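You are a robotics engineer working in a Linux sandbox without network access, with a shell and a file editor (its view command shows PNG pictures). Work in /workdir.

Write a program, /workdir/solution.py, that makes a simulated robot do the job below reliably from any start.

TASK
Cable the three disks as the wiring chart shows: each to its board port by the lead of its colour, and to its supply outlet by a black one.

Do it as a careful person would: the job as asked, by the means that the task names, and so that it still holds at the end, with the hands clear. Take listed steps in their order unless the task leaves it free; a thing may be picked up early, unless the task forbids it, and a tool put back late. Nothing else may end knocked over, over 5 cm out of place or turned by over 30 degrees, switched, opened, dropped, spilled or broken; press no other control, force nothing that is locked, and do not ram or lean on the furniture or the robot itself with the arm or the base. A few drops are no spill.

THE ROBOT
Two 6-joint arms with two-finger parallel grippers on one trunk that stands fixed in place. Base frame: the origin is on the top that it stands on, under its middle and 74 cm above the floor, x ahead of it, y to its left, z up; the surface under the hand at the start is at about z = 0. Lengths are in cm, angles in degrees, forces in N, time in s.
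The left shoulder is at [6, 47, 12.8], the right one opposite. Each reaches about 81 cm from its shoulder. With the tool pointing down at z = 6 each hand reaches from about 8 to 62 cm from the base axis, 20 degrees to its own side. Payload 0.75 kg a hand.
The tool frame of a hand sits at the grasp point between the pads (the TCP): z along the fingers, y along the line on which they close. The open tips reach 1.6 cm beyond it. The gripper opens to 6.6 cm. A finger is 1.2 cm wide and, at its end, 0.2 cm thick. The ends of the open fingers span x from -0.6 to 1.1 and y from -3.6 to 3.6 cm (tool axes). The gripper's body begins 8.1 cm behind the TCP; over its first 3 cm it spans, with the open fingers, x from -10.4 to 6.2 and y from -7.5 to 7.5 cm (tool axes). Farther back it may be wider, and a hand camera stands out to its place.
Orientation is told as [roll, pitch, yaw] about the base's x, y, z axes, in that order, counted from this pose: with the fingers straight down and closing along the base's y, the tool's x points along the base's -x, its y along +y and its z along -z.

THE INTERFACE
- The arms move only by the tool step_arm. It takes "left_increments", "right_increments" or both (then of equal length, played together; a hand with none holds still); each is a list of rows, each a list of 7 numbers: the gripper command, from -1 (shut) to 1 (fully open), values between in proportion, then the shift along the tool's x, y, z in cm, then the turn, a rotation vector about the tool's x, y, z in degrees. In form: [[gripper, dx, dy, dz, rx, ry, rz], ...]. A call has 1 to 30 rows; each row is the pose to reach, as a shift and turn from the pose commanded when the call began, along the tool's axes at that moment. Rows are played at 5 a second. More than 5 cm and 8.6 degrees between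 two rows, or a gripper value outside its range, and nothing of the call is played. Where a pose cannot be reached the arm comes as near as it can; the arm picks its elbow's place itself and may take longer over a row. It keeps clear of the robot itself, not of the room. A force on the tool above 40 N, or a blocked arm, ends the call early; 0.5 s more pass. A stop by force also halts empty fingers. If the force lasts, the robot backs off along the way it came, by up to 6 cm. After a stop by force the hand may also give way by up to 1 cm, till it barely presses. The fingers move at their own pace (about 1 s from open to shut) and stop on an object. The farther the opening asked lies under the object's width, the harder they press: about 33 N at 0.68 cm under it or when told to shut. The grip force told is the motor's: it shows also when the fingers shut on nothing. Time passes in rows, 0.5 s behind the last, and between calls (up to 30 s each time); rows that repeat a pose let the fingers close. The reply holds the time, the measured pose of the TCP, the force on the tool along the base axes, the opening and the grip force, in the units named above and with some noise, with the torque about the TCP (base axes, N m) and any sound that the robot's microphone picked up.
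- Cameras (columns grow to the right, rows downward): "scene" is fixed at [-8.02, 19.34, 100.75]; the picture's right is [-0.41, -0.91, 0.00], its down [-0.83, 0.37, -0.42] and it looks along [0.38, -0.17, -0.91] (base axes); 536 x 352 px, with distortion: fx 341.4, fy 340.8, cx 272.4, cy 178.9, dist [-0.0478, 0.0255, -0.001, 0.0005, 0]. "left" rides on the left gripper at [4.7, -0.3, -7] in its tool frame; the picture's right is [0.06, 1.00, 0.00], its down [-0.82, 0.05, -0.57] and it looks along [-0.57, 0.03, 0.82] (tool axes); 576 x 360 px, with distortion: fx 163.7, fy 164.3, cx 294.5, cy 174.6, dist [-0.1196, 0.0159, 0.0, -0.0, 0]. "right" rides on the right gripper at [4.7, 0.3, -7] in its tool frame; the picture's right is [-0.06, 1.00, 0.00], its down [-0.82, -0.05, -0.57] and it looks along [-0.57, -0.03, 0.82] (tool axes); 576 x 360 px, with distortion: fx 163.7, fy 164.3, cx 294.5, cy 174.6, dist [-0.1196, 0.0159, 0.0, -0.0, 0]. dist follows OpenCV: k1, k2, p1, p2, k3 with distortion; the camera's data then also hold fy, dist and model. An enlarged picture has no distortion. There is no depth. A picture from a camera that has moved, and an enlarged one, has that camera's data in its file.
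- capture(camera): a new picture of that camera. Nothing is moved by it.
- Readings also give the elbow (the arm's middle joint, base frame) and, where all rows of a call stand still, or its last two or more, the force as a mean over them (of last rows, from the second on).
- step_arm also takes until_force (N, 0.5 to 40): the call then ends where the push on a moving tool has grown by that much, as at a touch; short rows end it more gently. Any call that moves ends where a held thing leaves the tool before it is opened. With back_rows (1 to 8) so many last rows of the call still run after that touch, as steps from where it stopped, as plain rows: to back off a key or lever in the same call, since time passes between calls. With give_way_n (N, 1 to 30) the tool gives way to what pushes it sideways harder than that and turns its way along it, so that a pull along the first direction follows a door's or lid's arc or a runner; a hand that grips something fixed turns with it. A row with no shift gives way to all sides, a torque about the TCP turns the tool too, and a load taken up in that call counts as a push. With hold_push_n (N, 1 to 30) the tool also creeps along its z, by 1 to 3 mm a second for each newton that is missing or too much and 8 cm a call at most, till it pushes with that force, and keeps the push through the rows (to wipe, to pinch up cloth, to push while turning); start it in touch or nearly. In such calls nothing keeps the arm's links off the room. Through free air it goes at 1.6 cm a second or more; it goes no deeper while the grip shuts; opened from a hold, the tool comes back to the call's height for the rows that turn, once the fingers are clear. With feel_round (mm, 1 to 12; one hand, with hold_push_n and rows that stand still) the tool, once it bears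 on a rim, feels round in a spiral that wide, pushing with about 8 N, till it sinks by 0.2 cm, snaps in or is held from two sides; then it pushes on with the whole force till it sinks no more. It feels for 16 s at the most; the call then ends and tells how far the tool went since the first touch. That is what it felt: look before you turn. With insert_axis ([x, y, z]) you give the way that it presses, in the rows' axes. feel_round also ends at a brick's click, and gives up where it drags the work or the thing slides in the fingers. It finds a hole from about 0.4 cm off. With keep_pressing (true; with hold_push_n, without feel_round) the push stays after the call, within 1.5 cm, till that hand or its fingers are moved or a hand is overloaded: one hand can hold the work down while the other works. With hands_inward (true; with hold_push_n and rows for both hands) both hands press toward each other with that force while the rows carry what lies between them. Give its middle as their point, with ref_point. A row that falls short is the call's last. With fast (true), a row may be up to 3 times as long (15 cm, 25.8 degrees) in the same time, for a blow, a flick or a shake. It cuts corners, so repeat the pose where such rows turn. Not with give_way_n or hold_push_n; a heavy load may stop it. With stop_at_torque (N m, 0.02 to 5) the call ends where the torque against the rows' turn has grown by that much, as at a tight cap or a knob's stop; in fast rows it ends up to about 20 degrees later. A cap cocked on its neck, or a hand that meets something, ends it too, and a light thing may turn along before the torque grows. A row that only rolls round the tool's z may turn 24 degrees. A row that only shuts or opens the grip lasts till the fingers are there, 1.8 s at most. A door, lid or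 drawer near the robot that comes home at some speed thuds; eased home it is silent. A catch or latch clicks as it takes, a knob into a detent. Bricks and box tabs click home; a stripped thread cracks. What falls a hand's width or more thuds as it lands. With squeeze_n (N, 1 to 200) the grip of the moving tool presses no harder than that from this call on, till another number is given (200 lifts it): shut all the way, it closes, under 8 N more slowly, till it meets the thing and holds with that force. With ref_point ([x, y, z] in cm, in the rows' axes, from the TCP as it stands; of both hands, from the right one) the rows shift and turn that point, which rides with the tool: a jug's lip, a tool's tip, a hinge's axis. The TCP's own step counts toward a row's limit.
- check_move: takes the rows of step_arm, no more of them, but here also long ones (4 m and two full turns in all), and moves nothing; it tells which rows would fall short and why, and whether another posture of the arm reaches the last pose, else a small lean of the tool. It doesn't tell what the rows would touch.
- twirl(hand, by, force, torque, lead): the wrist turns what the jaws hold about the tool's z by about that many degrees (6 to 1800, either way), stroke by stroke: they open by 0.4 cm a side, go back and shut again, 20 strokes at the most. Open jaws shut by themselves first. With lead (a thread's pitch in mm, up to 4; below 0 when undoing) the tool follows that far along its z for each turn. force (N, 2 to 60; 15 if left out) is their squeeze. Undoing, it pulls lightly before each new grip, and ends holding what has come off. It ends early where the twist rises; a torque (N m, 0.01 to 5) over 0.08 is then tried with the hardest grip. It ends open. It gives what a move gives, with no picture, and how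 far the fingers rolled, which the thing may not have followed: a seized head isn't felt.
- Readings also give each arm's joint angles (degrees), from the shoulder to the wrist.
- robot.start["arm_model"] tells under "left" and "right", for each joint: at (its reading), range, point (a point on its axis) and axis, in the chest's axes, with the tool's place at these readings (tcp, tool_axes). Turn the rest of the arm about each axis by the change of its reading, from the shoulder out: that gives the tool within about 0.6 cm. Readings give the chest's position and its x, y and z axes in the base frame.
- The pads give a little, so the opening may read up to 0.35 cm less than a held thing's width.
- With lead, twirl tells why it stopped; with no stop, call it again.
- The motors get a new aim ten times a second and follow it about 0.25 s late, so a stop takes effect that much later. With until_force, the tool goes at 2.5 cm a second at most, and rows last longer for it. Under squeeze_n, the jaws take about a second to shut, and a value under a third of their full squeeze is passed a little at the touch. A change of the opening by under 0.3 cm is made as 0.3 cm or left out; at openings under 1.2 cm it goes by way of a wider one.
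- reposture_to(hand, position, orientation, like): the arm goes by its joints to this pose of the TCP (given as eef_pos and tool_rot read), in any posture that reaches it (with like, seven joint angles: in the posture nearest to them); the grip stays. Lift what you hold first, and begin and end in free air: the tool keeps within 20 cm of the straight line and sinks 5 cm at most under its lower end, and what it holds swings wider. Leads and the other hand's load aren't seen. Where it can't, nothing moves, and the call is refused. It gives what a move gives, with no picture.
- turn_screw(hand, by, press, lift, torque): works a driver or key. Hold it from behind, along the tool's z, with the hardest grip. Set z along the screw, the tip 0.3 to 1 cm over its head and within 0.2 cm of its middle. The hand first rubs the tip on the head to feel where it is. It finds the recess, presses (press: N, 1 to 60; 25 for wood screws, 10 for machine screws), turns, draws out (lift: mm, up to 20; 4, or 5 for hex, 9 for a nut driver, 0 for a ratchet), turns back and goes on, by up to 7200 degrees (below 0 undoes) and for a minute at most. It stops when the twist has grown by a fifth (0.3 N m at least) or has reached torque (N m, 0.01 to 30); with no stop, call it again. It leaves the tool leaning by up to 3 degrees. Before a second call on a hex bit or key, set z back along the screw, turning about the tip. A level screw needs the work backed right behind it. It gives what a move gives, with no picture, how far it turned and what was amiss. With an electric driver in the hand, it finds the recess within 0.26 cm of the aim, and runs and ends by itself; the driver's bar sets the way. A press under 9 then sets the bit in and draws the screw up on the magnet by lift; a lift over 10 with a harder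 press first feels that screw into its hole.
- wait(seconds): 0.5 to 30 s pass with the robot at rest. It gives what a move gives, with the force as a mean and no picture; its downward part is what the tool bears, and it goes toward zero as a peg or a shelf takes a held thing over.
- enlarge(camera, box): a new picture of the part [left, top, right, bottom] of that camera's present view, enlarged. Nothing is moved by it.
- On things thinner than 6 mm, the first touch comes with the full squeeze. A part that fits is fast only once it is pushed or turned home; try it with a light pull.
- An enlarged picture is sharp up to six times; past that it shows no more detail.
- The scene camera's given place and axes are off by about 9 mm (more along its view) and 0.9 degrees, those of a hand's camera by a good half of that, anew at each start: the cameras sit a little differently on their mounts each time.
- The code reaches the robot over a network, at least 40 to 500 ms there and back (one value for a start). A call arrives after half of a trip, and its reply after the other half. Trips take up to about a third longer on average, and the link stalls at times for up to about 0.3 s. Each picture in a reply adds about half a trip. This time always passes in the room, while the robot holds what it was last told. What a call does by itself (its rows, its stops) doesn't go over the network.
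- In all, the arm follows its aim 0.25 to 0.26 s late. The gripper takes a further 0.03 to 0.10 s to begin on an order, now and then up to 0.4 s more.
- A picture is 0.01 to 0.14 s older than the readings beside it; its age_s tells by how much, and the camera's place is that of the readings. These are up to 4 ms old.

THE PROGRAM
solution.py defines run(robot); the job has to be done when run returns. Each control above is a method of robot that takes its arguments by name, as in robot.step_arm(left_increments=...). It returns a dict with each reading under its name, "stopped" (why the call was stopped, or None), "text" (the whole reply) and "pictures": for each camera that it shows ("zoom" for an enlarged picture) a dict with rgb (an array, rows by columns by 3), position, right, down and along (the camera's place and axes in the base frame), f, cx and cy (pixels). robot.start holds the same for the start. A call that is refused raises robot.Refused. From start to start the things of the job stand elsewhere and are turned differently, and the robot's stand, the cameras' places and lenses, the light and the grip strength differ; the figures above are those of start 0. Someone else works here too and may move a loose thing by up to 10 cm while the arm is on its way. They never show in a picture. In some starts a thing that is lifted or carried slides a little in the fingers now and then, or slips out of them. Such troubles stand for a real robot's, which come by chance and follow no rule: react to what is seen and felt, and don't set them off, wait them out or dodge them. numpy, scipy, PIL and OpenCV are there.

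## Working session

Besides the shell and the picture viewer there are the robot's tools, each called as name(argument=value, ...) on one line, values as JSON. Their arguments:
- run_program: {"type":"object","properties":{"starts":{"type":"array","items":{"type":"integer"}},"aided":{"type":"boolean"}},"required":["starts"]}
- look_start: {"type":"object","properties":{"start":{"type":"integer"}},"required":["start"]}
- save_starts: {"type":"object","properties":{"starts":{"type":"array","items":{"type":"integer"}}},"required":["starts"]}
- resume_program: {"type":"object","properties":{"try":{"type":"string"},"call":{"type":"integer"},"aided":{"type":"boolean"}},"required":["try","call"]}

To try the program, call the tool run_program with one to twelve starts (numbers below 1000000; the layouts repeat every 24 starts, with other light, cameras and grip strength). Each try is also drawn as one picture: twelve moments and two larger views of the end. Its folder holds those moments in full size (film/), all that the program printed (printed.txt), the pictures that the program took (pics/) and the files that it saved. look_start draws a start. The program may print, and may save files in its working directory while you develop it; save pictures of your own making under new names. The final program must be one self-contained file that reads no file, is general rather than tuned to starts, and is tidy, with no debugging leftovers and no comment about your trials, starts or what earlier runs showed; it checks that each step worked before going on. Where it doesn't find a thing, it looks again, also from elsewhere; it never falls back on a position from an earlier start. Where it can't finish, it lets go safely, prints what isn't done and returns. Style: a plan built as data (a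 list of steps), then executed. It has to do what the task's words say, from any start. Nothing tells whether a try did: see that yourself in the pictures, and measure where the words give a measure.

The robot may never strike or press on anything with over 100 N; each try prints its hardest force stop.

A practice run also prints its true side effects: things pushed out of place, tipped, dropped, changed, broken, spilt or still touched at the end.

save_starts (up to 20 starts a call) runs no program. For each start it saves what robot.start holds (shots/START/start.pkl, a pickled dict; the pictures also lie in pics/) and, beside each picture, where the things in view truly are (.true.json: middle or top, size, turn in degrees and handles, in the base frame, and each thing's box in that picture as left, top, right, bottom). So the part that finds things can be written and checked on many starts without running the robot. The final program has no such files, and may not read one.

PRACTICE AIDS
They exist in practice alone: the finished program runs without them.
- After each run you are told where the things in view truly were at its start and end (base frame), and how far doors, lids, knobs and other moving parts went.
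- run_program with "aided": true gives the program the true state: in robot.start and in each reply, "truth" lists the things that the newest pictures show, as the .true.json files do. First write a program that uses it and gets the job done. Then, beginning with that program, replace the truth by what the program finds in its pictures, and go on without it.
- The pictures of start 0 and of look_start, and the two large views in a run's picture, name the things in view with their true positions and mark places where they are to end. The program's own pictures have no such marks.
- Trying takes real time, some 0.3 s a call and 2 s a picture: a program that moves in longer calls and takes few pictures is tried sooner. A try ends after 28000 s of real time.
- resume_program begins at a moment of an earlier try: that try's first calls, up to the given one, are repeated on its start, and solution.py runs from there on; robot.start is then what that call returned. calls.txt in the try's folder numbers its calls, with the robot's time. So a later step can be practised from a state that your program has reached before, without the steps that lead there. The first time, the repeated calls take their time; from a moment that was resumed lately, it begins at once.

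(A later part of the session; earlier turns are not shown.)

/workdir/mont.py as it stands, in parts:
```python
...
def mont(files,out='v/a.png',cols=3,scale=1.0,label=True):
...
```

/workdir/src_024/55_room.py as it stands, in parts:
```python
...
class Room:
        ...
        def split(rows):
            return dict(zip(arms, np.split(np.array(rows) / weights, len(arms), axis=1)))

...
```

```bash
cd /workdir; cat > lg.sh <<'E'
#!/bin/sh
# condensed log
grep -vE "^   (close in|err|at grasp|socket|hanging|meeting|handing|pull)|^(left|right)_|^Not done|stands out .*|INSPECT" runs/$1/printed.txt | sed -E 's/ real=.*//; s/\[ ?[-0-9. ]+\] \[[-0-9. ]+\]$/&/' | awk '/^   push/{split($0,a,"["); n=split(a[2],b," "); printf "  p%s:%s,%s,%s",$2,b[1],b[2],b[3]; next} /^   SOUND/{printf " %s",$0; next} /^   spot/{printf "\n%s",$0; next} {printf "\n%s",substr($0,1,200)}' | tr -s ' '
E
chmod +x lg.sh; ./lg.sh 025_start1; echo; echo ======; ./lg.sh 025_start2 | head -60
```

```text
 SCAN t=125
 TRAY [31.16 -6.34 0.06] -1.49
 PICK left board port 2 28 t=125
 hold 1.48 0.95 [-0.02 0.01 0.04 -0.07 -1.55 0.23]
 TAKE right the data socket of disk 2 32 t=152 SOUND ['heard: thud, thud'] 159.1
 hold 1.48 0.95 [-0.06 -0.01 0.02 0.05 -2.33 -0.04]
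 PLUG_IN right the data socket of disk 2 37 t=186
 hold 1.48 1.0 [-0.02 0.01 0.02 0.02 2.01 -0.01]
 spot (0, 0) p4:-0.1,-0.,-0.57 SOUND ['heard: snap'] 227.6 p13:-0.1,-0.01,-0.17 p21:-0.1,-0.04,-0.04 p28:-0.1,-0.03,-0.03
 PLUG_IN left board port 2 40 t=241
 hold 1.46 0.98 [-0.15 -0.01 0.05 0.57 -8.4 0.25]
 spot (0, 0) p4:-0.17,0.01,-0.57 p13:-0.15,0.01,-0.42 p21:-0.15,-0.02,-0.33 p28:-0.15,-0.01,-0.31
the yellow lead from the data socket of disk 2 to board port 2: step_arm was refused: row 1 steps farther than a row can; nothing moved
 hold 1.46 0.94 [-0.06 -0.01 -0.12 -0.16 -3.69 0.02]
 PLUG_IN left board port 2 44 t=272
the yellow lead from the data socket of disk 2 to board port 2: step_arm was refused: row 1 steps farther than a row can; nothing moved
 hold 1.46 0.95 [ 0. 0. -0.02 -0.08 -0.73 -0.19]
 PLUG_IN left board port 2 45 t=279
the yellow lead from the data socket of disk 2 to board port 2: step_arm was refused: row 1 steps farther than a row can; nothing moved
 hold 1.46 0.91 [-0.02 -0.01 -0. 0.15 -0.54 0.26]
 PLUG_IN left board port 2 46 t=287
the yellow lead from the data socket of disk 2 to board port 2: step_arm was refused: row 1 steps farther than a row can; nothing moved
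 hold 1.46 0.92 [-0.01 0. -0.01 -0.04 -0.5 0.06]
 PLUG_IN left board port 2 47 t=294
the yellow lead from the data socket of disk 2 to board port 2: step_arm was refused: row 1 steps farther than a row can; nothing moved
 hold 1.46 0.94 [-0.01 -0. -0. -0.01 -0.23 -0.04]
 PLUG_IN left board port 2 48 t=302
the yellow lead from the data socket of disk 2 to board port 2: step_arm was refused: row 1 steps farther than a row can; nothing moved
 hold 1.46 0.91 [-0.01 -0. -0. 0.06 -0.29 0.06]
 ASTRAY t: 305.9
let_go: stopped in row 1 (left hand): the force on the tool passed its limit at 40 N (the readings are from after the stop); the commanded pose is now the measured one
 PICK right supply outlet 2 49 t=306
 hold 1.48 1.0 [ 0.02 0.01 -0.05 -0.34 0.2 -0.12]
 HAND_OVER left supply outlet 2 52 t=331
 hold 1.48 0.98 [-0.03 -0. 0.01 0.04 -1.4 -0.11]
 against giver [ 0.07 -0.32 0.18 0.54 11.2 0.14] 1.17
 hold 1.17 0.85 [ -0.21 -0. -0.25 -1.08 -15.1 0.45]
 TAKE right the power socket of disk 2 57 t=369
 hold 2.38 0.58 [ 0.06 0. -0.02 -0.28 0.12 -0.03]
 PLUG_IN right the power socket of disk 2 62 t=400
 hold 2.38 0.73 [ 0.34 -0.01 0.05 0.28 11.06 -0.08]
 spot (0, 0)
the black lead from the power socket of disk 2 to supply outlet 2: step_arm was refused: row 2 steps farther than a row can; nothing moved
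 hold 2.38 0.75 [-0. -0. -0. 0.01 -0.11 -0.12]
 hold 1.17 1.0 [-0. 0.02 0. 0.11 0.02 0.01]
 PLUG_IN right the power socket of disk 2 66 t=417
 hold 2.38 0.83 [ 0.06 0. -0.13 -0.11 11.99 -0.08]
the black lead from the power socket of disk 2 to supply outlet 2: the plug has slid in the fingers
 hold 2.38 0.85 [-0.01 -0. -0. -0. -0.41 -0.15]
 hold 1.17 0.97 [ 0.02 -0.03 -0.02 0.66 3.96 -0.32]
 LET_GO right the power socket of disk 2 69 t=423 SOUND ['heard: pop'] 427.4
 TAKE right the power socket of disk 2 69 t=452
the black lead from the power socket of disk 2 to supply outlet 2: the hanging plug is nowhere to be seen
 hold 1.17 1.0 [-0. 0.01 -0. -0.09 0.07 -0.02]
 TAKE right the power socket of disk 2 74 t=492
 hold 2.38 0.8 [-0.14 -0. 0.09 -0.06 -7.99 0.08]
 PLUG_IN right the power socket of disk 2 81 t=527
 hold 2.38 0.82 [ 0.01 0. -0.01 -0.13 -0.41 -0.44]
 spot (0, 0) p4:-0.2,-0.03,-0.58 p13:-0.2,-0.01,-0.42 p21:-0.21,-0.,-0.27 SOUND ['heard: snap'] 555.6 p28:-0.16,-0.02,0.01 p33:-0.16,-0.03,0.02
 HAND_OVER right supply outlet 2 84 t=567
 hold 1.17 0.81 [ 0.06 -0.01 0.03 0.36 2.69 -0.48]
 against giver [ 0.18 0.22 0.01 -0.36 -3.03 -0.74] 1.48
 hold 1.48 0.99 [ 0.03 -0.01 -0.07 0.04 2.14 0.09]
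 PLUG_IN right supply outlet 2 89 t=611
 hold 1.48 0.77 [ 0.03 -0.01 -0. 0.27 1.36 0.4 ]
 spot (0, 0) p4:0.03,-0.03,-0.58 p13:0.04,-0.02,-0.46 SOUND ['heard: snap'] 634.3 p21:0.01,-0.04,-0.05 p28:0.01,-0.04,-0.04
END t=685
======

 SCAN t=167
 TRAY [28.07 -5.75 0.01] -6.4
 PICK left the data socket of disk 2 28 t=167
 hold 1.5 0.96 [ 0. 0. 0.08 0.06 -0.97 0.25]
 TAKE right board port 2 31 t=194
 hold 1.5 0.87 [ -0.32 -0. 0.09 0.35 -12.48 0.67]
 PLUG_IN left the data socket of disk 2 36 t=245
 hold 1.5 0.99 [-0.03 0.01 0.02 -0.25 0.6 -0.3 ]
 spot (0, 0) p4:-0.03,0.02,-0.45 p13:-0.03,0.03,-0.43 SOUND ['heard: snap'] 284.8 p21:-0.03,0.05,-0.09 p28:-0.03,0.06,-0.09
 PLUG_IN right board port 2 39 t=299
 hold 1.5 0.99 [ 0.23 0. -0.13 -0.56 11.27 -0.79]
 spot (0, 0)
the yellow lead from the data socket of disk 2 to board port 2: step_arm was refused: row 2 steps farther than a row can; nothing moved
 hold 1.5 1.0 [-0.01 0. 0. 0.05 -0.85 -0.39]
 PLUG_IN right board port 2 42 t=321
 hold 1.5 0.99 [ -0.17 -0.01 0.04 0.76 -11.27 0.91]
 spot (0, 0)
the yellow lead from the data socket of disk 2 to board port 2: step_arm was refused: row 2 steps farther than a row can; nothing moved
 hold 1.5 1.0 [-0.01 -0.01 0. 0.09 0.32 0.16]
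 PLUG_IN right board port 2 45 t=337
 hold 1.5 0.97 [ 0.03 0. -0.02 -0.18 -0.6 -0.09]
 spot (0, 0) p4:-0.06,-0.03,-0.49 p13:-0.08,0.01,-0.38 p21:-0.05,0.03,-0.28 p28:0.02,-0.01,-0.11 p33:0.02,-0.01,-0.08
the yellow lead from the data socket of disk 2 to board port 2: step_arm was refused: row 1 steps farther than a row can; nothing moved
 hold 1.5 0.64 [ -0.34 -0.01 -0.27 0.59 -12.63 0.17] SOUND ['heard: snap'] 368.4
 HAND_OVER left board port 2 49 t=373
the yellow lead from the data socket of disk 2 to board port 2: step_arm was refused: row 1 steps farther than a row can; nothing moved
 hold 1.5 0.68 [-0.15 0. -0.07 0.28 -4.37 0.31]
 HAND_OVER left board port 2 50 t=388
the yellow lead from the data socket of disk 2 to board port 2: step_arm was refused: row 1 steps farther than a row can; nothing moved
 hold 1.5 0.64 [-0.02 0.01 0. -0.27 -0.16 -0.09]
 HAND_OVER left board port 2 51 t=403
the yellow lead from the data socket of disk 2 to board port 2: step_arm was refused: row 1 steps farther than a row can; nothing moved
 hold 1.5 0.65 [ 0.01 -0.02 -0.03 0.77 -0.39 0.33]
let_go: step_arm was refused: row 1 steps farther than a row can; nothing moved
 PICK right supply outlet 2 52 t=415
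the black lead from the power socket of disk 2 to supply outlet 2: step_arm was refused: row 1 steps farther than a row can; nothing moved
withdraw: step_arm was refused: row 1 steps farther than a row can; nothing moved
rest: step_arm was refused: row 1 steps farther than a row can; nothing moved
the black lead from the power socket of disk 2 to supply outlet 2: step_arm was refused: row 1 steps farther than a row can; nothing moved
withdraw: step_arm was refused: row 1 steps farther than a row can; nothing moved
rest: step_arm was refused: row 1 steps farther than a row can; nothing moved
the black lead from the power socket of disk 2 to supply outlet 2: step_arm was refused: row 1 steps farther than a row can; nothing moved
withdraw: step_arm was refused: row 1 steps farther than a row can; nothing moved
rest: step_arm was refused: row 1 steps farther than a row can; nothing moved
the black lead from the power socket of disk 2 to supply outlet 2: step_arm was refused: row 1 steps farther than a row can; nothing moved
withdraw: step_arm was refused: row 1 steps farther than a row can; nothing moved
rest: step_arm was refused: row 1 steps farther than a row can; nothing moved
the black lead from the power socket of disk 2 to supply outlet 2: step_arm was refused: row 1 steps farther than a row can; nothing moved
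withdraw: step_arm was refused: row 1 steps farther than a row can; nothing moved
rest: step_arm was refused: row 1 steps farther than a row can; nothing moved
the black lead from the power socket of disk 2 to supply outlet 2: step_arm was refused: row 1 steps farther than a row can; nothing moved
rest: step_arm was refused: row 1 steps farther than a row can; nothing moved
inspect: step_arm was refused: row 1 steps farther than a row can; nothing moved
inspect: step_arm was refused: row 1 steps farther than a row can; nothing moved
inspect: step_arm was refused: row 1 steps farther than a row can; nothing moved
rest: step_arm was refused: row 1 steps farther than a row can; nothing moved
END t=464
```

View /workdir/runs/025_start1/film.png

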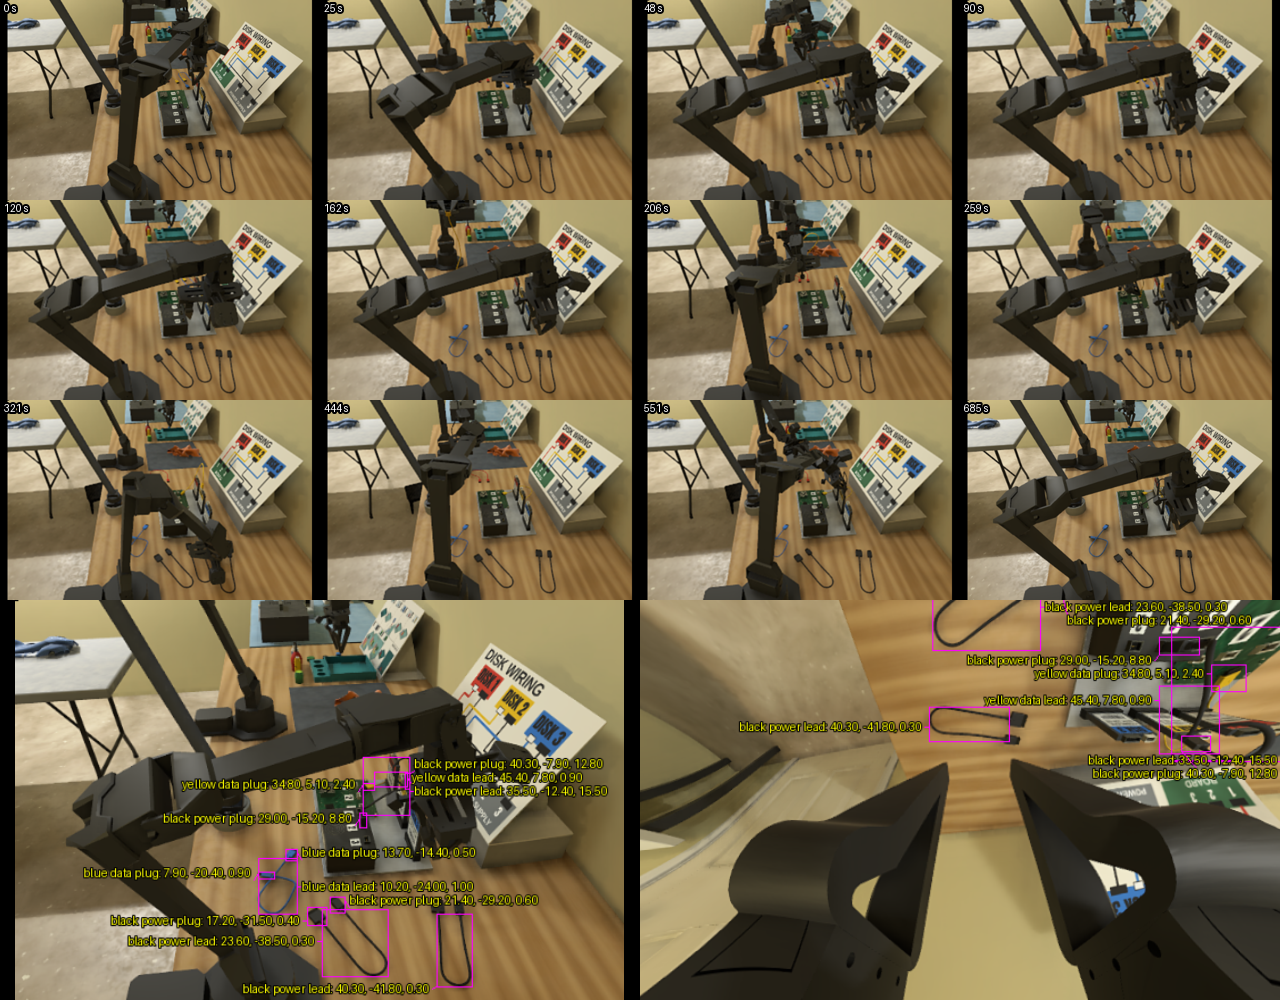

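```bash
cd /workdir && for s in 3 4 6 7; do echo; echo ====== $s; ./lg.sh 025_start$s | grep -v "^ hold" | uniq | cut -c1-260; done
```

```text
====== 3

 SCAN t=167
 TRAY [32.22 -7.33 0.02] -3.01
 PICK left board port 2 30 t=167
 TAKE right the data socket of disk 2 33 t=194
 PLUG_IN right the data socket of disk 2 39 t=234
 spot (0, 0) p4:-0.11,-0.01,-0.66 p13:-0.13,-0.01,-0.56 p21:-0.11,-0.02,-0.44 p28:-0.1,-0.01,-0.37 SOUND ['heard: snap'] 280.2 p33:-0.01,0.02,-0.01
 PLUG_IN left board port 2 42 t=292
 spot (0, 0)
the yellow lead from the data socket of disk 2 to board port 2: step_arm was refused: row 2 steps farther than a row can; nothing moved
 PLUG_IN left board port 2 45 t=310
 spot (0, 0) p4:-0.03,0.06,-0.52 p13:-0.05,0.08,-0.38 p21:-0.02,0.09,-0.26 SOUND ['heard: snap'] 328.6 p28:0.02,0.08,0. p33:0.03,0.07,0.07
 PICK right supply outlet 2 48 t=343
 HAND_OVER left supply outlet 2 51 t=366
 against giver [0.18 0.06 0.04 0.09 2.3 0.43] 1.47
 TAKE right the power socket of disk 2 55 t=406
 PLUG_IN right the power socket of disk 2 61 t=444
 spot (0, 0)
the black lead from the power socket of disk 2 to supply outlet 2: step_arm was refused: row 2 steps farther than a row can; nothing moved
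check_hold: the plug isn't where the left hand should have it
 PLUG_IN right the power socket of disk 2 66 t=471
 spot (0, 0) p4:-0.15,0.02,-0.58 p13:-0.18,0.,-0.38 p21:-0.15,0.02,-0.3 SOUND ['heard: snap'] 498.6 p28:-0.12,0.02,0.05 p33:-0.13,0.02,0.07
 HAND_OVER right supply outlet 2 69 t=518
 against giver [-0.13 0.08 -0.03 -1.06 -0.64 0.37] 1.47
 PLUG_IN right supply outlet 2 74 t=572
 spot (0, 0) p4:-0.04,0.,-0.52 p13:-0.03,0.02,-0.2 SOUND ['heard: snap'] 600.8 p21:-0.04,-0.,-0.01 p28:-0.03,-0.,0.
END t=685

====== 4

 SCAN t=126
 TRAY [36.78 0.38 0.03] -1.37
 PICK left board port 2 28 t=126
 TAKE right the data socket of disk 2 31 t=151
 PLUG_IN right the data socket of disk 2 40 t=205
 spot (0, 0) p4:0.02,-0.07,-0.88 p13:0.,-0.08,-0.56 p21:0.01,-0.06,-0.42 p28:0.02,-0.05,-0.37 SOUND ['heard: snap'] 244.8 p33:0.05,-0.05,-0.05
 PLUG_IN left board port 2 43 t=260
 spot (0, 0) p4:-0.06,-0.01,-0.52 p13:-0.04,-0.,-0.36 p21:-0.04,-0.01,-0.31 SOUND ['heard: snap'] 284.0 p28:-0.02,0.03,-0.01 p33:-0.03,0.03,-0.01
 PICK right supply outlet 2 46 t=301
 TAKE left the power socket of disk 2 50 t=322
 PLUG_IN left the power socket of disk 2 55 t=352
 spot (0, 0) p4:-0.06,-0.02,-0.67 p13:-0.06,0.,-0.55 p21:-0.06,0.02,-0.45 SOUND ['heard: snap'] 391.3
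 ASTRAY t: 391.3
press: stopped in row 5 (left hand): the force on the tool passed its limit at 40 N (the readings are from after the stop); the commanded pose is now the measured one p28:-0.06,0.03,-0.13
 ASTRAY t: 399.1
r [('left', array([ 63. , 32.1, 59. , 118.6, -54.9, -96.2]), array([ 47.49, 14.51, 71.3 , 84.62, -15.54, -65.28])), ('right', array([ 45.5, -13.1, 115.5, 15.1, 27.5, -23.8]), array([ 45.54, -13
the black lead from the power socket of disk 2 to supply outlet 2: stopped in row 10 (left hand): the force on the tool passed its limit at 40 N (the readings are from after the stop); the commanded p
 ASTRAY t: 405.7
r [('left', array([ 66.6, 27.1, 62.6, 117.7, -57.1, -96.3]), array([ 48.71, 8.46, 76. , 78.16, -10.23, -60.37])), ('right', array([ 45.5, -13.1, 115.4, 15.1, 27.6, -23.8]), array([ 45.48, -13
rest: stopped in row 4 (left hand): the force on the tool passed its limit at 40 N (the readings are from after the stop); the commanded pose is now the measured one
 PLUG_IN right supply outlet 2 59 t=406
 spot (0, 0) p4:-0.19,-0.01,-0.6 p13:-0.2,-0.,-0.43 p21:-0.2,-0.,-0.39 p28:-0.19,-0.01,-0.29 SOUND ['heard: snap'] 431.2 p33:-0.15,-0.01,-0.04
END t=491

====== 6

 SCAN t=125
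 TRAY [27.93 0.53 -0.04] -0.9
 PICK left the data socket of disk 2 28 t=125
 TAKE right board port 2 31 t=149
the yellow lead from the data socket of disk 2 to board port 2: the plug isn't where it was
check_hold: the plug isn't where the left hand should have it
check_hold: the plug isn't where the left hand should have it SOUND ['heard: thud'] 228.8
 SCAN t=229
the yellow lead from the data socket of disk 2 to board port 2: there is no way to fit it
 SCAN t=299
 PICK right board port 2 48 t=299
 TAKE left the data socket of disk 2 52 t=320
 PLUG_IN left the data socket of disk 2 57 t=352
 spot (0, 0) p4:-0.21,0.01,-0.55 p13:-0.18,0.04,-0.37 SOUND ['heard: snap'] 388.2 p21:-0.16,0.01,-0.04 p28:-0.14,0.01,-0. p33:-0.14,-0.,0.01
 PLUG_IN right board port 2 60 t=402
 spot (0, 0)
the yellow lead from the data socket of disk 2 to board port 2: step_arm was refused: row 2 steps farther than a row can; nothing moved
 PLUG_IN right board port 2 63 t=421
 spot (0, 0) p4:-0.02,-0.02,-0.54 p13:-0.01,-0.,-0.51
 spot (-0.1, 0) p4:-0.04,0.08,-0.53 p13:-0.04,0.08,-0.51
 spot (0.1, 0) p4:0.15,0.08,-0.55 p13:0.15,0.08,-0.53
 spot (-0.2, 0) p4:-0.27,0.11,-0.5 p13:-0.27,0.12,-0.49
 spot (0.2, 0) p4:0.13,0.1,-0.59 p13:0.12,0.17,-0.57
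 spot (0, 0.08) p4:-0.01,0.22,-0.62 p13:-0.01,0.15,-0.46 p21:-0.01,0.15,-0.44 p28:-0.07,0.04,-0.2 SOUND ['heard: snap'] 501.7 p33:0.2,0.13,0.46
 PICK right the power socket of disk 2 73 t=519
 TAKE left supply outlet 2 77 t=541
 PLUG_IN right the power socket of disk 2 83 t=601
 spot (0, 0) p4:-0.03,0.02,-0.8 p13:-0.01,0.01,-0.65 p21:-0.,0.03,-0.57 p28:0.02,0.05,-0.49 p33:0.03,0.05,-0.46
 spot (-0.1, 0)
the black lead from the power socket of disk 2 to supply outlet 2: step_arm was refused: row 1 steps farther than a row can; nothing moved
 PLUG_IN right the power socket of disk 2 88 t=641
the black lead from the power socket of disk 2 to supply outlet 2: step_arm was refused: row 1 steps farther than a row can; nothing moved
 LET_GO left supply outlet 2 90 t=644
the black lead from the power socket of disk 2 to supply outlet 2: step_arm was refused: row 1 steps farther than a row can; nothing moved
 LET_GO left supply outlet 2 92 t=655
the black lead from the power socket of disk 2 to supply outlet 2: step_arm was refused: row 1 steps farther than a row can; nothing moved
 LET_GO left supply outlet 2 94 t=660
the black lead from the power socket of disk 2 to supply outlet 2: step_arm was refused: row 1 steps farther than a row can; nothing moved
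 LET_GO left supply outlet 2 96 t=665
the black lead from the power socket of disk 2 to supply outlet 2: step_arm was refused: row 1 steps farther than a row can; nothing moved
let_go: step_arm was refused: row 1 steps farther than a row can; nothing moved
 ASTRAY t: 676.5
withdraw: stopped in row 1 (right hand): the force on the tool passed its limit at 40 N (the readings are from after the stop); the commanded pose is now the measured one SOUND ['heard: thud, thud'] 684.6
END t=736

====== 7

 SCAN t=161
 TRAY [ 32.37 -10.37 0. ] -4.38
 PICK left board port 2 30 t=161
 TAKE right the data socket of disk 2 33 t=187
 PLUG_IN right the data socket of disk 2 41 t=240
 spot (0, 0) p4:-0.13,0.05,-0.53 SOUND ['heard: snap'] 277.1 p13:-0.13,0.05,-0.01 p21:-0.14,0.04,-0. p28:-0.14,0.04,0.01
 PLUG_IN left board port 2 44 t=291
 spot (0, 0) p4:-0.07,-0.01,-0.58 p13:-0.09,-0.01,-0.32 SOUND ['heard: snap'] 314.6 p21:-0.06,-0.,0.03 p28:-0.06,0.01,0.04
 PICK right supply outlet 2 47 t=328
 HAND_OVER left supply outlet 2 50 t=350
 against giver [ 0.44 -0.02 -0.3 -0.95 6.41 0.9 ] 1.48
 TAKE right the power socket of disk 2 56 t=402
 PLUG_IN right the power socket of disk 2 62 t=437
 spot (0, 0)
the black lead from the power socket of disk 2 to supply outlet 2: step_arm was refused: row 2 steps farther than a row can; nothing moved
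 PLUG_IN right the power socket of disk 2 66 t=463
 spot (0, 0) p4:-0.22,0.07,-0.59 p13:-0.24,0.06,-0.41 p21:-0.2,0.04,-0.34 p28:-0.2,0.05,-0.3 SOUND ['heard: snap'] 485.0 p33:-0.15,0.02,0.
 HAND_OVER right supply outlet 2 69 t=502
 against giver [ 0.1 -0.15 0.13 -0.15 -0.19 -0.32] 1.48
 PLUG_IN right supply outlet 2 73 t=546
 spot (0, 0)
the black lead from the power socket of disk 2 to supply outlet 2: step_arm was refused: row 2 steps farther than a row can; nothing moved
 PLUG_IN right supply outlet 2 76 t=567
 spot (0, 0)
the black lead from the power socket of disk 2 to supply outlet 2: step_arm was refused: row 2 steps farther than a row can; nothing moved
 PLUG_IN right supply outlet 2 79 t=581
 spot (0, 0) p4:0.01,0.06,-0.56 p13:0.01,0.05,-0.56
 spot (-0.1, 0) p4:-0.21,0.02,-0.49 p13:-0.2,0.,-0.34 p21:-0.17,0.02,-0.24 SOUND ['heard: snap'] 609.1 p28:-0.14,-0.01,0.05 p33:-0.14,-0.01,0.05
END t=680
```

```bash
cd /workdir && for s in 8 12; do echo; echo ====== $s; ./lg.sh 025_start$s | uniq | cut -c1-260; done
```

```text
====== 8

 SCAN t=137
 TRAY [27.62 -5.87 -0.02] 1.16
 PICK left the data socket of disk 2 28 t=137
 hold 1.47 1.0 [ -0.19 0.01 0.1 -0.13 -12.48 -0.27]
 TAKE right board port 2 31 t=164
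 hold 1.47 0.93 [ -0.21 0. 0.08 0.78 -12.44 0.66]
 PLUG_IN left the data socket of disk 2 37 t=203
 hold 1.47 0.74 [ 0.13 0.01 0.15 -0.09 13.16 -0.56]
 spot (0, 0)
the yellow lead from the data socket of disk 2 to board port 2: step_arm was refused: row 2 steps farther than a row can; nothing moved
 hold 1.47 0.8 [ 0.23 0.01 -0.06 -0.24 11.83 -0.16]
 hold 1.47 0.99 [ 0.08 0.01 -0.01 -0.81 10.94 -0.07]
 PLUG_IN left the data socket of disk 2 41 t=230
 hold 1.47 0.89 [ -0.18 -0. -0.16 0.25 -12.14 0.23]
 spot (0, 0)
the yellow lead from the data socket of disk 2 to board port 2: step_arm was refused: row 2 steps farther than a row can; nothing moved
 hold 1.47 0.92 [ 0.01 0. -0. -0.02 0.31 0.23]
 hold 1.47 1.0 [-0.01 0. 0.01 -0.02 2.44 -0.17]
 PLUG_IN left the data socket of disk 2 45 t=239
 hold 1.47 0.99 [-0.15 0. 0.04 -0.06 -9.27 0.58]
 spot (0, 0)
the yellow lead from the data socket of disk 2 to board port 2: step_arm was refused: row 2 steps farther than a row can; nothing moved
 hold 1.47 0.94 [-0.01 -0. 0.01 0. 0.75 0.13]
 hold 1.47 0.93 [ 0.04 0.01 -0.02 -0.53 -0.52 -0.43]
 PLUG_IN left the data socket of disk 2 49 t=248
 hold 1.47 1.0 [-0.01 0. 0.01 -0.16 1.31 -0.14]
 spot (0, 0) p4:-0.07,0.07,-0.63 p13:-0.07,0.07,-0.63
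 spot (-0.1, 0) p4:-0.28,0.03,-0.49 p13:-0.28,0.04,-0.35 p21:-0.28,0.03,-0.28 SOUND ['heard: snap'] 287.5 p28:-0.25,0.05,-0.01
 ASTRAY t: 289.1
 [('left', array([ 72.4, 39.9, 55.4, -42.7, 76.6, 85.6]), array([ 72.53, 39.42, 55.31, -42.69, 76.9 , 85.45])), ('right', array([ 29.6, -11.5, 112.7, -132.7, -60.1, 96.5]), array([ 29.5
press: stopped in row 5 (left hand): the force on the tool passed its limit at 40 N (the readings are from after the stop); the commanded pose is now the measured one p33:-0.23,0.02,0.01
 PLUG_IN right board port 2 53 t=303
 hold 1.47 0.86 [ 0.1 -0. 0.09 0.69 0.72 0.4 ]
 spot (0, 0) p4:-0.05,0.03,-0.61 p13:-0.02,0.04,-0.45 p21:-0.01,0.04,-0.34 SOUND ['heard: snap'] 328.6 p28:0.01,0.05,0. p33:0.02,0.05,0.01
 PICK right supply outlet 2 56 t=343
 hold 1.49 1.0 [ 0.06 0.03 -0.04 -0.77 0.24 0.12]
 HAND_OVER left supply outlet 2 60 t=367
 hold 1.47 0.8 [-0.05 -0.04 0. 0.95 -1.79 0.54]
 against giver [-0.06 -0.15 -0.22 -0.31 6.69 0.21] 1.47
 hold 1.47 0.86 [-0.01 -0.01 0.04 -0.06 -0.72 0.12]
 TAKE right the power socket of disk 2 65 t=410
 hold 2.37 0.54 [-0.27 0.05 0.05 0.21 0.29 -0. ]
 PLUG_IN right the power socket of disk 2 73 t=470
the black lead from the power socket of disk 2 to supply outlet 2: reposture_to was refused: it found no way there; nothing moved
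 hold 2.37 0.76 [-0.17 -0.14 0.06 1.13 -2.28 0.28]
 hold 1.47 0.85 [ 0.1 -0.06 -0.11 2.92 -0.1 2.07]
 PLUG_IN right the power socket of disk 2 75 t=479
 hold 2.37 0.79 [ 0.16 0.04 -0.08 -0.96 -2.41 -0.23]
 spot (0, 0) p4:-0.06,0.06,-0.63 p13:-0.06,0.06,-0.63
 spot (-0.1, 0) p4:-0.24,-0.03,-0.6 p13:-0.23,-0.03,-0.41 p21:-0.24,-0.03,-0.33 SOUND ['heard: snap'] 521.0 p28:-0.22,-0.02,0.01 p33:-0.21,-0.01,0.02
 HAND_OVER right supply outlet 2 79 t=539
 hold 1.47 0.6 [-0.11 -0. 1.03 -0.41 0.25 -1.83]
 against giver [-0.1 0.14 -0.73 -0.4 9.43 -0.87] 1.47
 hold 1.47 0.99 [ 0.42 0.04 -0.17 -0.82 7.51 0.05]
 PLUG_IN right supply outlet 2 84 t=590
 hold 1.47 0.79 [ 0.25 -0. 0.1 0.11 9.5 -0.12]
 spot (0, 0)
the black lead from the power socket of disk 2 to supply outlet 2: step_arm was refused: row 2 steps farther than a row can; nothing moved
 hold 1.47 0.91 [ -0.22 0. -0.06 -0.26 -14.87 -0.18]
 PLUG_IN right supply outlet 2 87 t=612
 hold 1.47 0.89 [ 0.09 -0. -0.02 0.15 2.72 -0.26]
 spot (0, 0) p4:-0.03,0.05,-0.53 p13:-0.02,0.03,-0.46 p21:-0.03,0.06,-0.37 p28:0.,0.05,-0.22 p33:0.01,0.04,-0.2
 hold 1.47 0.87 [ 0.1 0.01 0.02 -0.16 11.12 -0.14]
 spot (-0.1, 0)
the black lead from the power socket of disk 2 to supply outlet 2: step_arm was refused: row 2 steps farther than a row can; nothing moved
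 hold 1.47 0.91 [ 0.01 0. 0. -0.05 0.53 -0.17]
 PLUG_IN right supply outlet 2 93 t=650
 hold 1.47 0.89 [ 0.15 -0. 0.01 -0.11 9.96 0.09]
the black lead from the power socket of disk 2 to supply outlet 2: the plug has slid in the fingers
 hold 1.47 0.86 [-0.01 -0. 0. 0.21 -0.92 -0.04]
 HAND_OVER left supply outlet 2 95 t=663
 hold 1.47 0.95 [ 0.11 0.02 0.02 -0.62 0.32 -0.16]
 against giver [-0.15 -0.13 -0.04 0.25 -7.68 1.81] 1.18
 hold 1.18 0.97 [-0.04 -0.02 -0.04 0.39 -0.84 -0. ]
 HAND_OVER right supply outlet 2 99 t=720
 hold 1.2 0.96 [-0.03 -0. -0.03 -0.52 -0.24 -1.23]
 against giver [ 0.13 0.08 0.29 -0.03 0.81 0.07] 1.47
 hold 1.47 1.0 [ 0. -0. -0.05 0.2 -1.15 -0.11]
 PLUG_IN right supply outlet 2 104 t=773
 hold 1.49 0.83 [-0.04 -0.03 0.08 0.64 1.11 -0.15]
 spot (0, 0) p4:-0.01,0.,-0.46 p13:-0.03,0.,-0.29 SOUND ['heard: snap'] 798.4 p21:0.01,0.02,0.07 p28:0.01,0.02,0.07
END t=853
ENOUGH

====== 12

 SCAN t=132
 TRAY [33.52 -6.98 0.06] 4.53
 PICK left board port 2 28 t=132
 hold 1.48 1.0 [ 0.01 -0. 0.02 0.09 1.35 0.86]
 TAKE right the data socket of disk 2 31 t=159
 hold 1.55 0.63 [-0.14 -0.05 0. 1.27 0.9 0.3 ]
 PLUG_IN right the data socket of disk 2 36 t=197
 hold 1.48 0.81 [-0.16 0.05 -0.16 -0.68 1.99 0.74]
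 spot (0, 0) p4:-0.14,0.02,-0.74 p13:-0.19,0.01,-0.71
 spot (-0.1, 0) p4:-0.25,-0.04,-0.86 p13:-0.31,0.01,-0.81 p21:-0.35,-0.01,-0.72 p28:-0.22,-0.01,-0.58 p33:0.22,-0.02,-0.01
the yellow lead from the data socket of disk 2 to board port 2: step_arm was refused: row 1 steps farther than a row can; nothing moved
 hold 1.5 0.37 [-0.04 -0.03 -0.85 -0.05 -0.32 0.27]
check_hold: the plug isn't where the right hand should have it
 hold 1.5 0.49 [ 0.13 -0.01 -0.91 -0.53 -1.27 -0.18]
 hold 1.48 0.99 [-0.09 0.02 0.02 -0.51 -4.46 -0.1 ]
 LET_GO right the data socket of disk 2 43 t=257
the yellow lead from the data socket of disk 2 to board port 2: step_arm was refused: row 1 steps farther than a row can; nothing moved
 hold 1.5 0.65 [-0.29 0.02 -0.36 -0.59 -4.59 -0.36]
 hold 1.48 0.99 [ 0.02 0.01 -0. -0.12 1.01 -0.52]
 LET_GO right the data socket of disk 2 45 t=262
the yellow lead from the data socket of disk 2 to board port 2: step_arm was refused: row 1 steps farther than a row can; nothing moved
 hold 1.5 0.61 [ -0.02 -0.01 -0.05 0.32 -12.76 0.09]
 hold 1.48 1.0 [ 0.01 -0. -0. 0.15 0.52 -0.32]
 LET_GO right the data socket of disk 2 47 t=267
the yellow lead from the data socket of disk 2 to board port 2: step_arm was refused: row 1 steps farther than a row can; nothing moved
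 hold 1.5 0.53 [-0.02 -0.02 -0.01 0.74 0.25 -0.07]
 hold 1.48 0.82 [ 0.01 -0. 0. 0.06 1.55 -0.23]
 LET_GO right the data socket of disk 2 49 t=271
the yellow lead from the data socket of disk 2 to board port 2: step_arm was refused: row 1 steps farther than a row can; nothing moved
 hold 1.5 0.67 [ -0.48 0.03 -0.01 -0.73 -11.27 0.47]
 hold 1.48 0.76 [ 0.01 0. -0. -0.1 0.19 0.05]
 LET_GO right the data socket of disk 2 51 t=275
the yellow lead from the data socket of disk 2 to board port 2: step_arm was refused: row 1 steps farther than a row can; nothing moved
 hold 1.5 0.55 [ -0.31 -0.08 0.06 1.43 -11.75 0.64]
 hold 1.48 0.94 [ 0. 0. 0. -0.01 1.03 -0.22]
let_go: step_arm was refused: row 1 steps farther than a row can; nothing moved
withdraw: step_arm was refused: row 1 steps farther than a row can; nothing moved
rest: step_arm was refused: row 1 steps farther than a row can; nothing moved SOUND ['heard: thud'] 284.7
 ASTRAY t: 291.0
let_go: the right arm hasn't followed
 PICK right supply outlet 2 53 t=291
the black lead from the power socket of disk 2 to supply outlet 2: step_arm was refused: row 15 steps farther than a row can; nothing moved
 SCAN t=333
 PICK right supply outlet 2 56 t=333
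 hold 1.5 0.88 [-0.02 0.03 0.02 -0.77 0.19 0.35]
 HAND_OVER left supply outlet 2 59 t=354
 hold 1.48 0.97 [ 0.01 -0. -0. -0.2 0.59 -0.22]
 against giver [ 0.24 0.3 0.26 0.16 -1.9 0.63] 1.18
 hold 1.18 0.94 [ 0.08 -0.01 0.02 0.68 0.33 -0. ]
 TAKE right the power socket of disk 2 64 t=401
 hold 2.38 0.79 [-0.18 0. -0.08 0.15 -0.9 -0.01]
 PLUG_IN right the power socket of disk 2 69 t=437
 hold 2.38 0.68 [-0.01 -0.02 0. 0.52 0.91 0.32]
 spot (0, 0) p4:-0.07,-0.03,-0.63 p13:-0.08,-0.04,-0.48 p21:-0.08,-0.04,-0.39 SOUND ['heard: snap'] 470.9 p28:-0.06,-0.05,-0.04 p33:-0.07,-0.06,-0.04 SOUND ['heard: pop'] 482.4 SOUND ['heard: thud'] 488.4
 HAND_OVER right supply outlet 2 72 t=488
 hold 1.2 0.33 [ -0.32 -0.01 0.01 -1.55 -11.93 -0.57]
the black lead from the power socket of disk 2 to supply outlet 2: the plug isn't where the left hand should have it
 hold 1.2 0.33 [ -0.32 -0.01 0.01 -1.63 -12.01 -0.54]
check_hold: the plug isn't where the left hand should have it
 hold 1.2 0.34 [ -0.32 -0.01 0.01 -1.58 -11.96 -0.54]
check_hold: the plug isn't where the left hand should have it SOUND ['heard: thud'] 508.3
 UNPLUG right the power socket of disk 2 75 t=528
the black lead from the power socket of disk 2 to supply outlet 2: the plug isn't where it was
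 UNPLUG right the power socket of disk 2 77 t=555
the black lead from the power socket of disk 2 to supply outlet 2: the right hand has no good hold of the plug
 UNPLUG right the power socket of disk 2 82 t=589
the black lead from the power socket of disk 2 to supply outlet 2: the right hand has no good hold of the plug
 UNPLUG right the power socket of disk 2 91 t=633
the black lead from the power socket of disk 2 to supply outlet 2: the right hand has no good hold of the plug
END t=688
```

```bash
cd /workdir && cat vw.py mont.py; python3 vw.py runs/025_start4 | sed -n 50,64p; python3 vw.py runs/025_start12 | sed -n 64,78p; ls runs/025_start4/film runs/025_start12/film; grep -n -B3 -A3 "39[0-9]\.\|40[0-6]\." runs/025_start4/calls.txt | head -40
```

```text
from dev import *
d=sys.argv[1]; n=int(d.split('start')[1]); o,body,pics=load_log(d,n)
def items(p):
    e=p.e; K={'data':DATA,'wide':WIDE,'thick':THICK}
    return ([(K[e['kind']],inverse(p.camera)@e['place'])] if 'kind' in e else [])+([(TRAY,inverse(p.camera)@e['tray'])] if 'tray' in e else [])
if len(sys.argv)==2: print(' | '.join(f'{i} {p.tag} {p.side[0]}' for i,p in enumerate(pics)))
else:
    ids=eval(sys.argv[2]); sc=float(sys.argv[3]) if len(sys.argv)>3 else 0.7
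    mont([lab(cv2.resize(overlay(pics[i],items(pics[i]),1.0,0.7),None,fx=sc,fy=sc,interpolation=cv2.INTER_AREA),f'{i} {pics[i].tag} {pics[i].side[0]}') for i in ids],cols=int(1620//(576*sc)))
import sys,cv2,numpy as np
def mont(files,out='v/a.png',cols=3,scale=1.0,label=True):
    ims=[cv2.imread(f) if isinstance(f,str) else f for f in files]
    ims=[cv2.resize(i,None,fx=scale,fy=scale,interpolation=cv2.INTER_CUBIC if scale>1 else cv2.INTER_AREA) for i in ims]
    H=max(i.shape[0] for i in ims); W=max(i.shape[1] for i in ims)
    rows=(len(ims)+cols-1)//cols
    M=np.zeros((rows*H,cols*W,3),np.uint8)
    for k,i in enumerate(ims):
        M[k//cols*H:k//cols*H+i.shape[0],k%cols*W:k%cols*W+i.shape[1]]=i
        if label and isinstance(files[k],str): cv2.putText(M,files[k].split('/')[-1][:-4],(k%cols*W+3,k//cols*H+14),0,0.45,(255,0,255),1)
    cv2.imwrite(out,M)
if __name__=='__main__':
    mont(sys.argv[3:],cols=int(sys.argv[1]),scale=float(sys.argv[2]))
runs/025_start12/film:
00_0s.png
01_23s.png
02_57s.png
03_88s.png
04_117s.png
05_159s.png
06_228s.png
07_285s.png
08_354s.png
09_447s.png
10_617s.png
11_688s.png

runs/025_start4/film:
00_0s.png
01_26s.png
02_45s.png
03_76s.png
04_106s.png
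05_141s.png
06_171s.png
07_214s.png
08_268s.png
09_339s.png
10_399s.png
11_491s.png
181-181 386.7 s step_arm
182-182 388.3 s step_arm
183-183 389.8 s step_arm
184:184 391.3 s step_arm
185:185 391.4 s enlarge
186:186 393.3 s step_arm
187:187 394.7 s step_arm
188:188 396.6 s step_arm
189:189 399.1 s step_arm
190:190 400.7 s wait
191:191 400.7 s enlarge
192:192 402.3 s step_arm
193:193 404.3 s step_arm
194:194 405.7 s step_arm
195-195 410.1 s step_arm
196-196 410.9 s reposture_to
197-197 411.6 s reposture_to
```

```bash
cd /workdir && python3 - <<'E'
import cv2,numpy as np
from mont import mont
def g(f):
    im=cv2.imread(f); return ((im/255.)**0.7*255).astype(np.uint8)
a=g('runs/025_start4/film/10_399s.png'); print(a.shape)
mont([a,g('runs/025_start12/film/09_447s.png')],cols=2,scale=1.5)
E
grep -n "4[78][0-9]\." runs/025_start12/calls.txt | head -30; ls runs/025_start4/pics | tail -22 | head -12
```

```text
(400, 640, 3)
216:216 470.9 s step_arm
217:217 472.6 s step_arm
218:218 472.9 s enlarge
219:219 475.1 s step_arm
220:220 477.1 s step_arm
221:221 479.2 s step_arm
222:222 482.4 s step_arm
223:223 483.9 s reposture_to
224:224 488.4 s step_arm
225:225 489.6 s step_arm
236_zoom.json
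236_zoom.png
237_zoom.json
237_zoom.png
249_zoom.json
249_zoom.png
257_zoom.json
257_zoom.png
259_zoom.json
259_zoom.png
261_zoom.json
261_zoom.png
```

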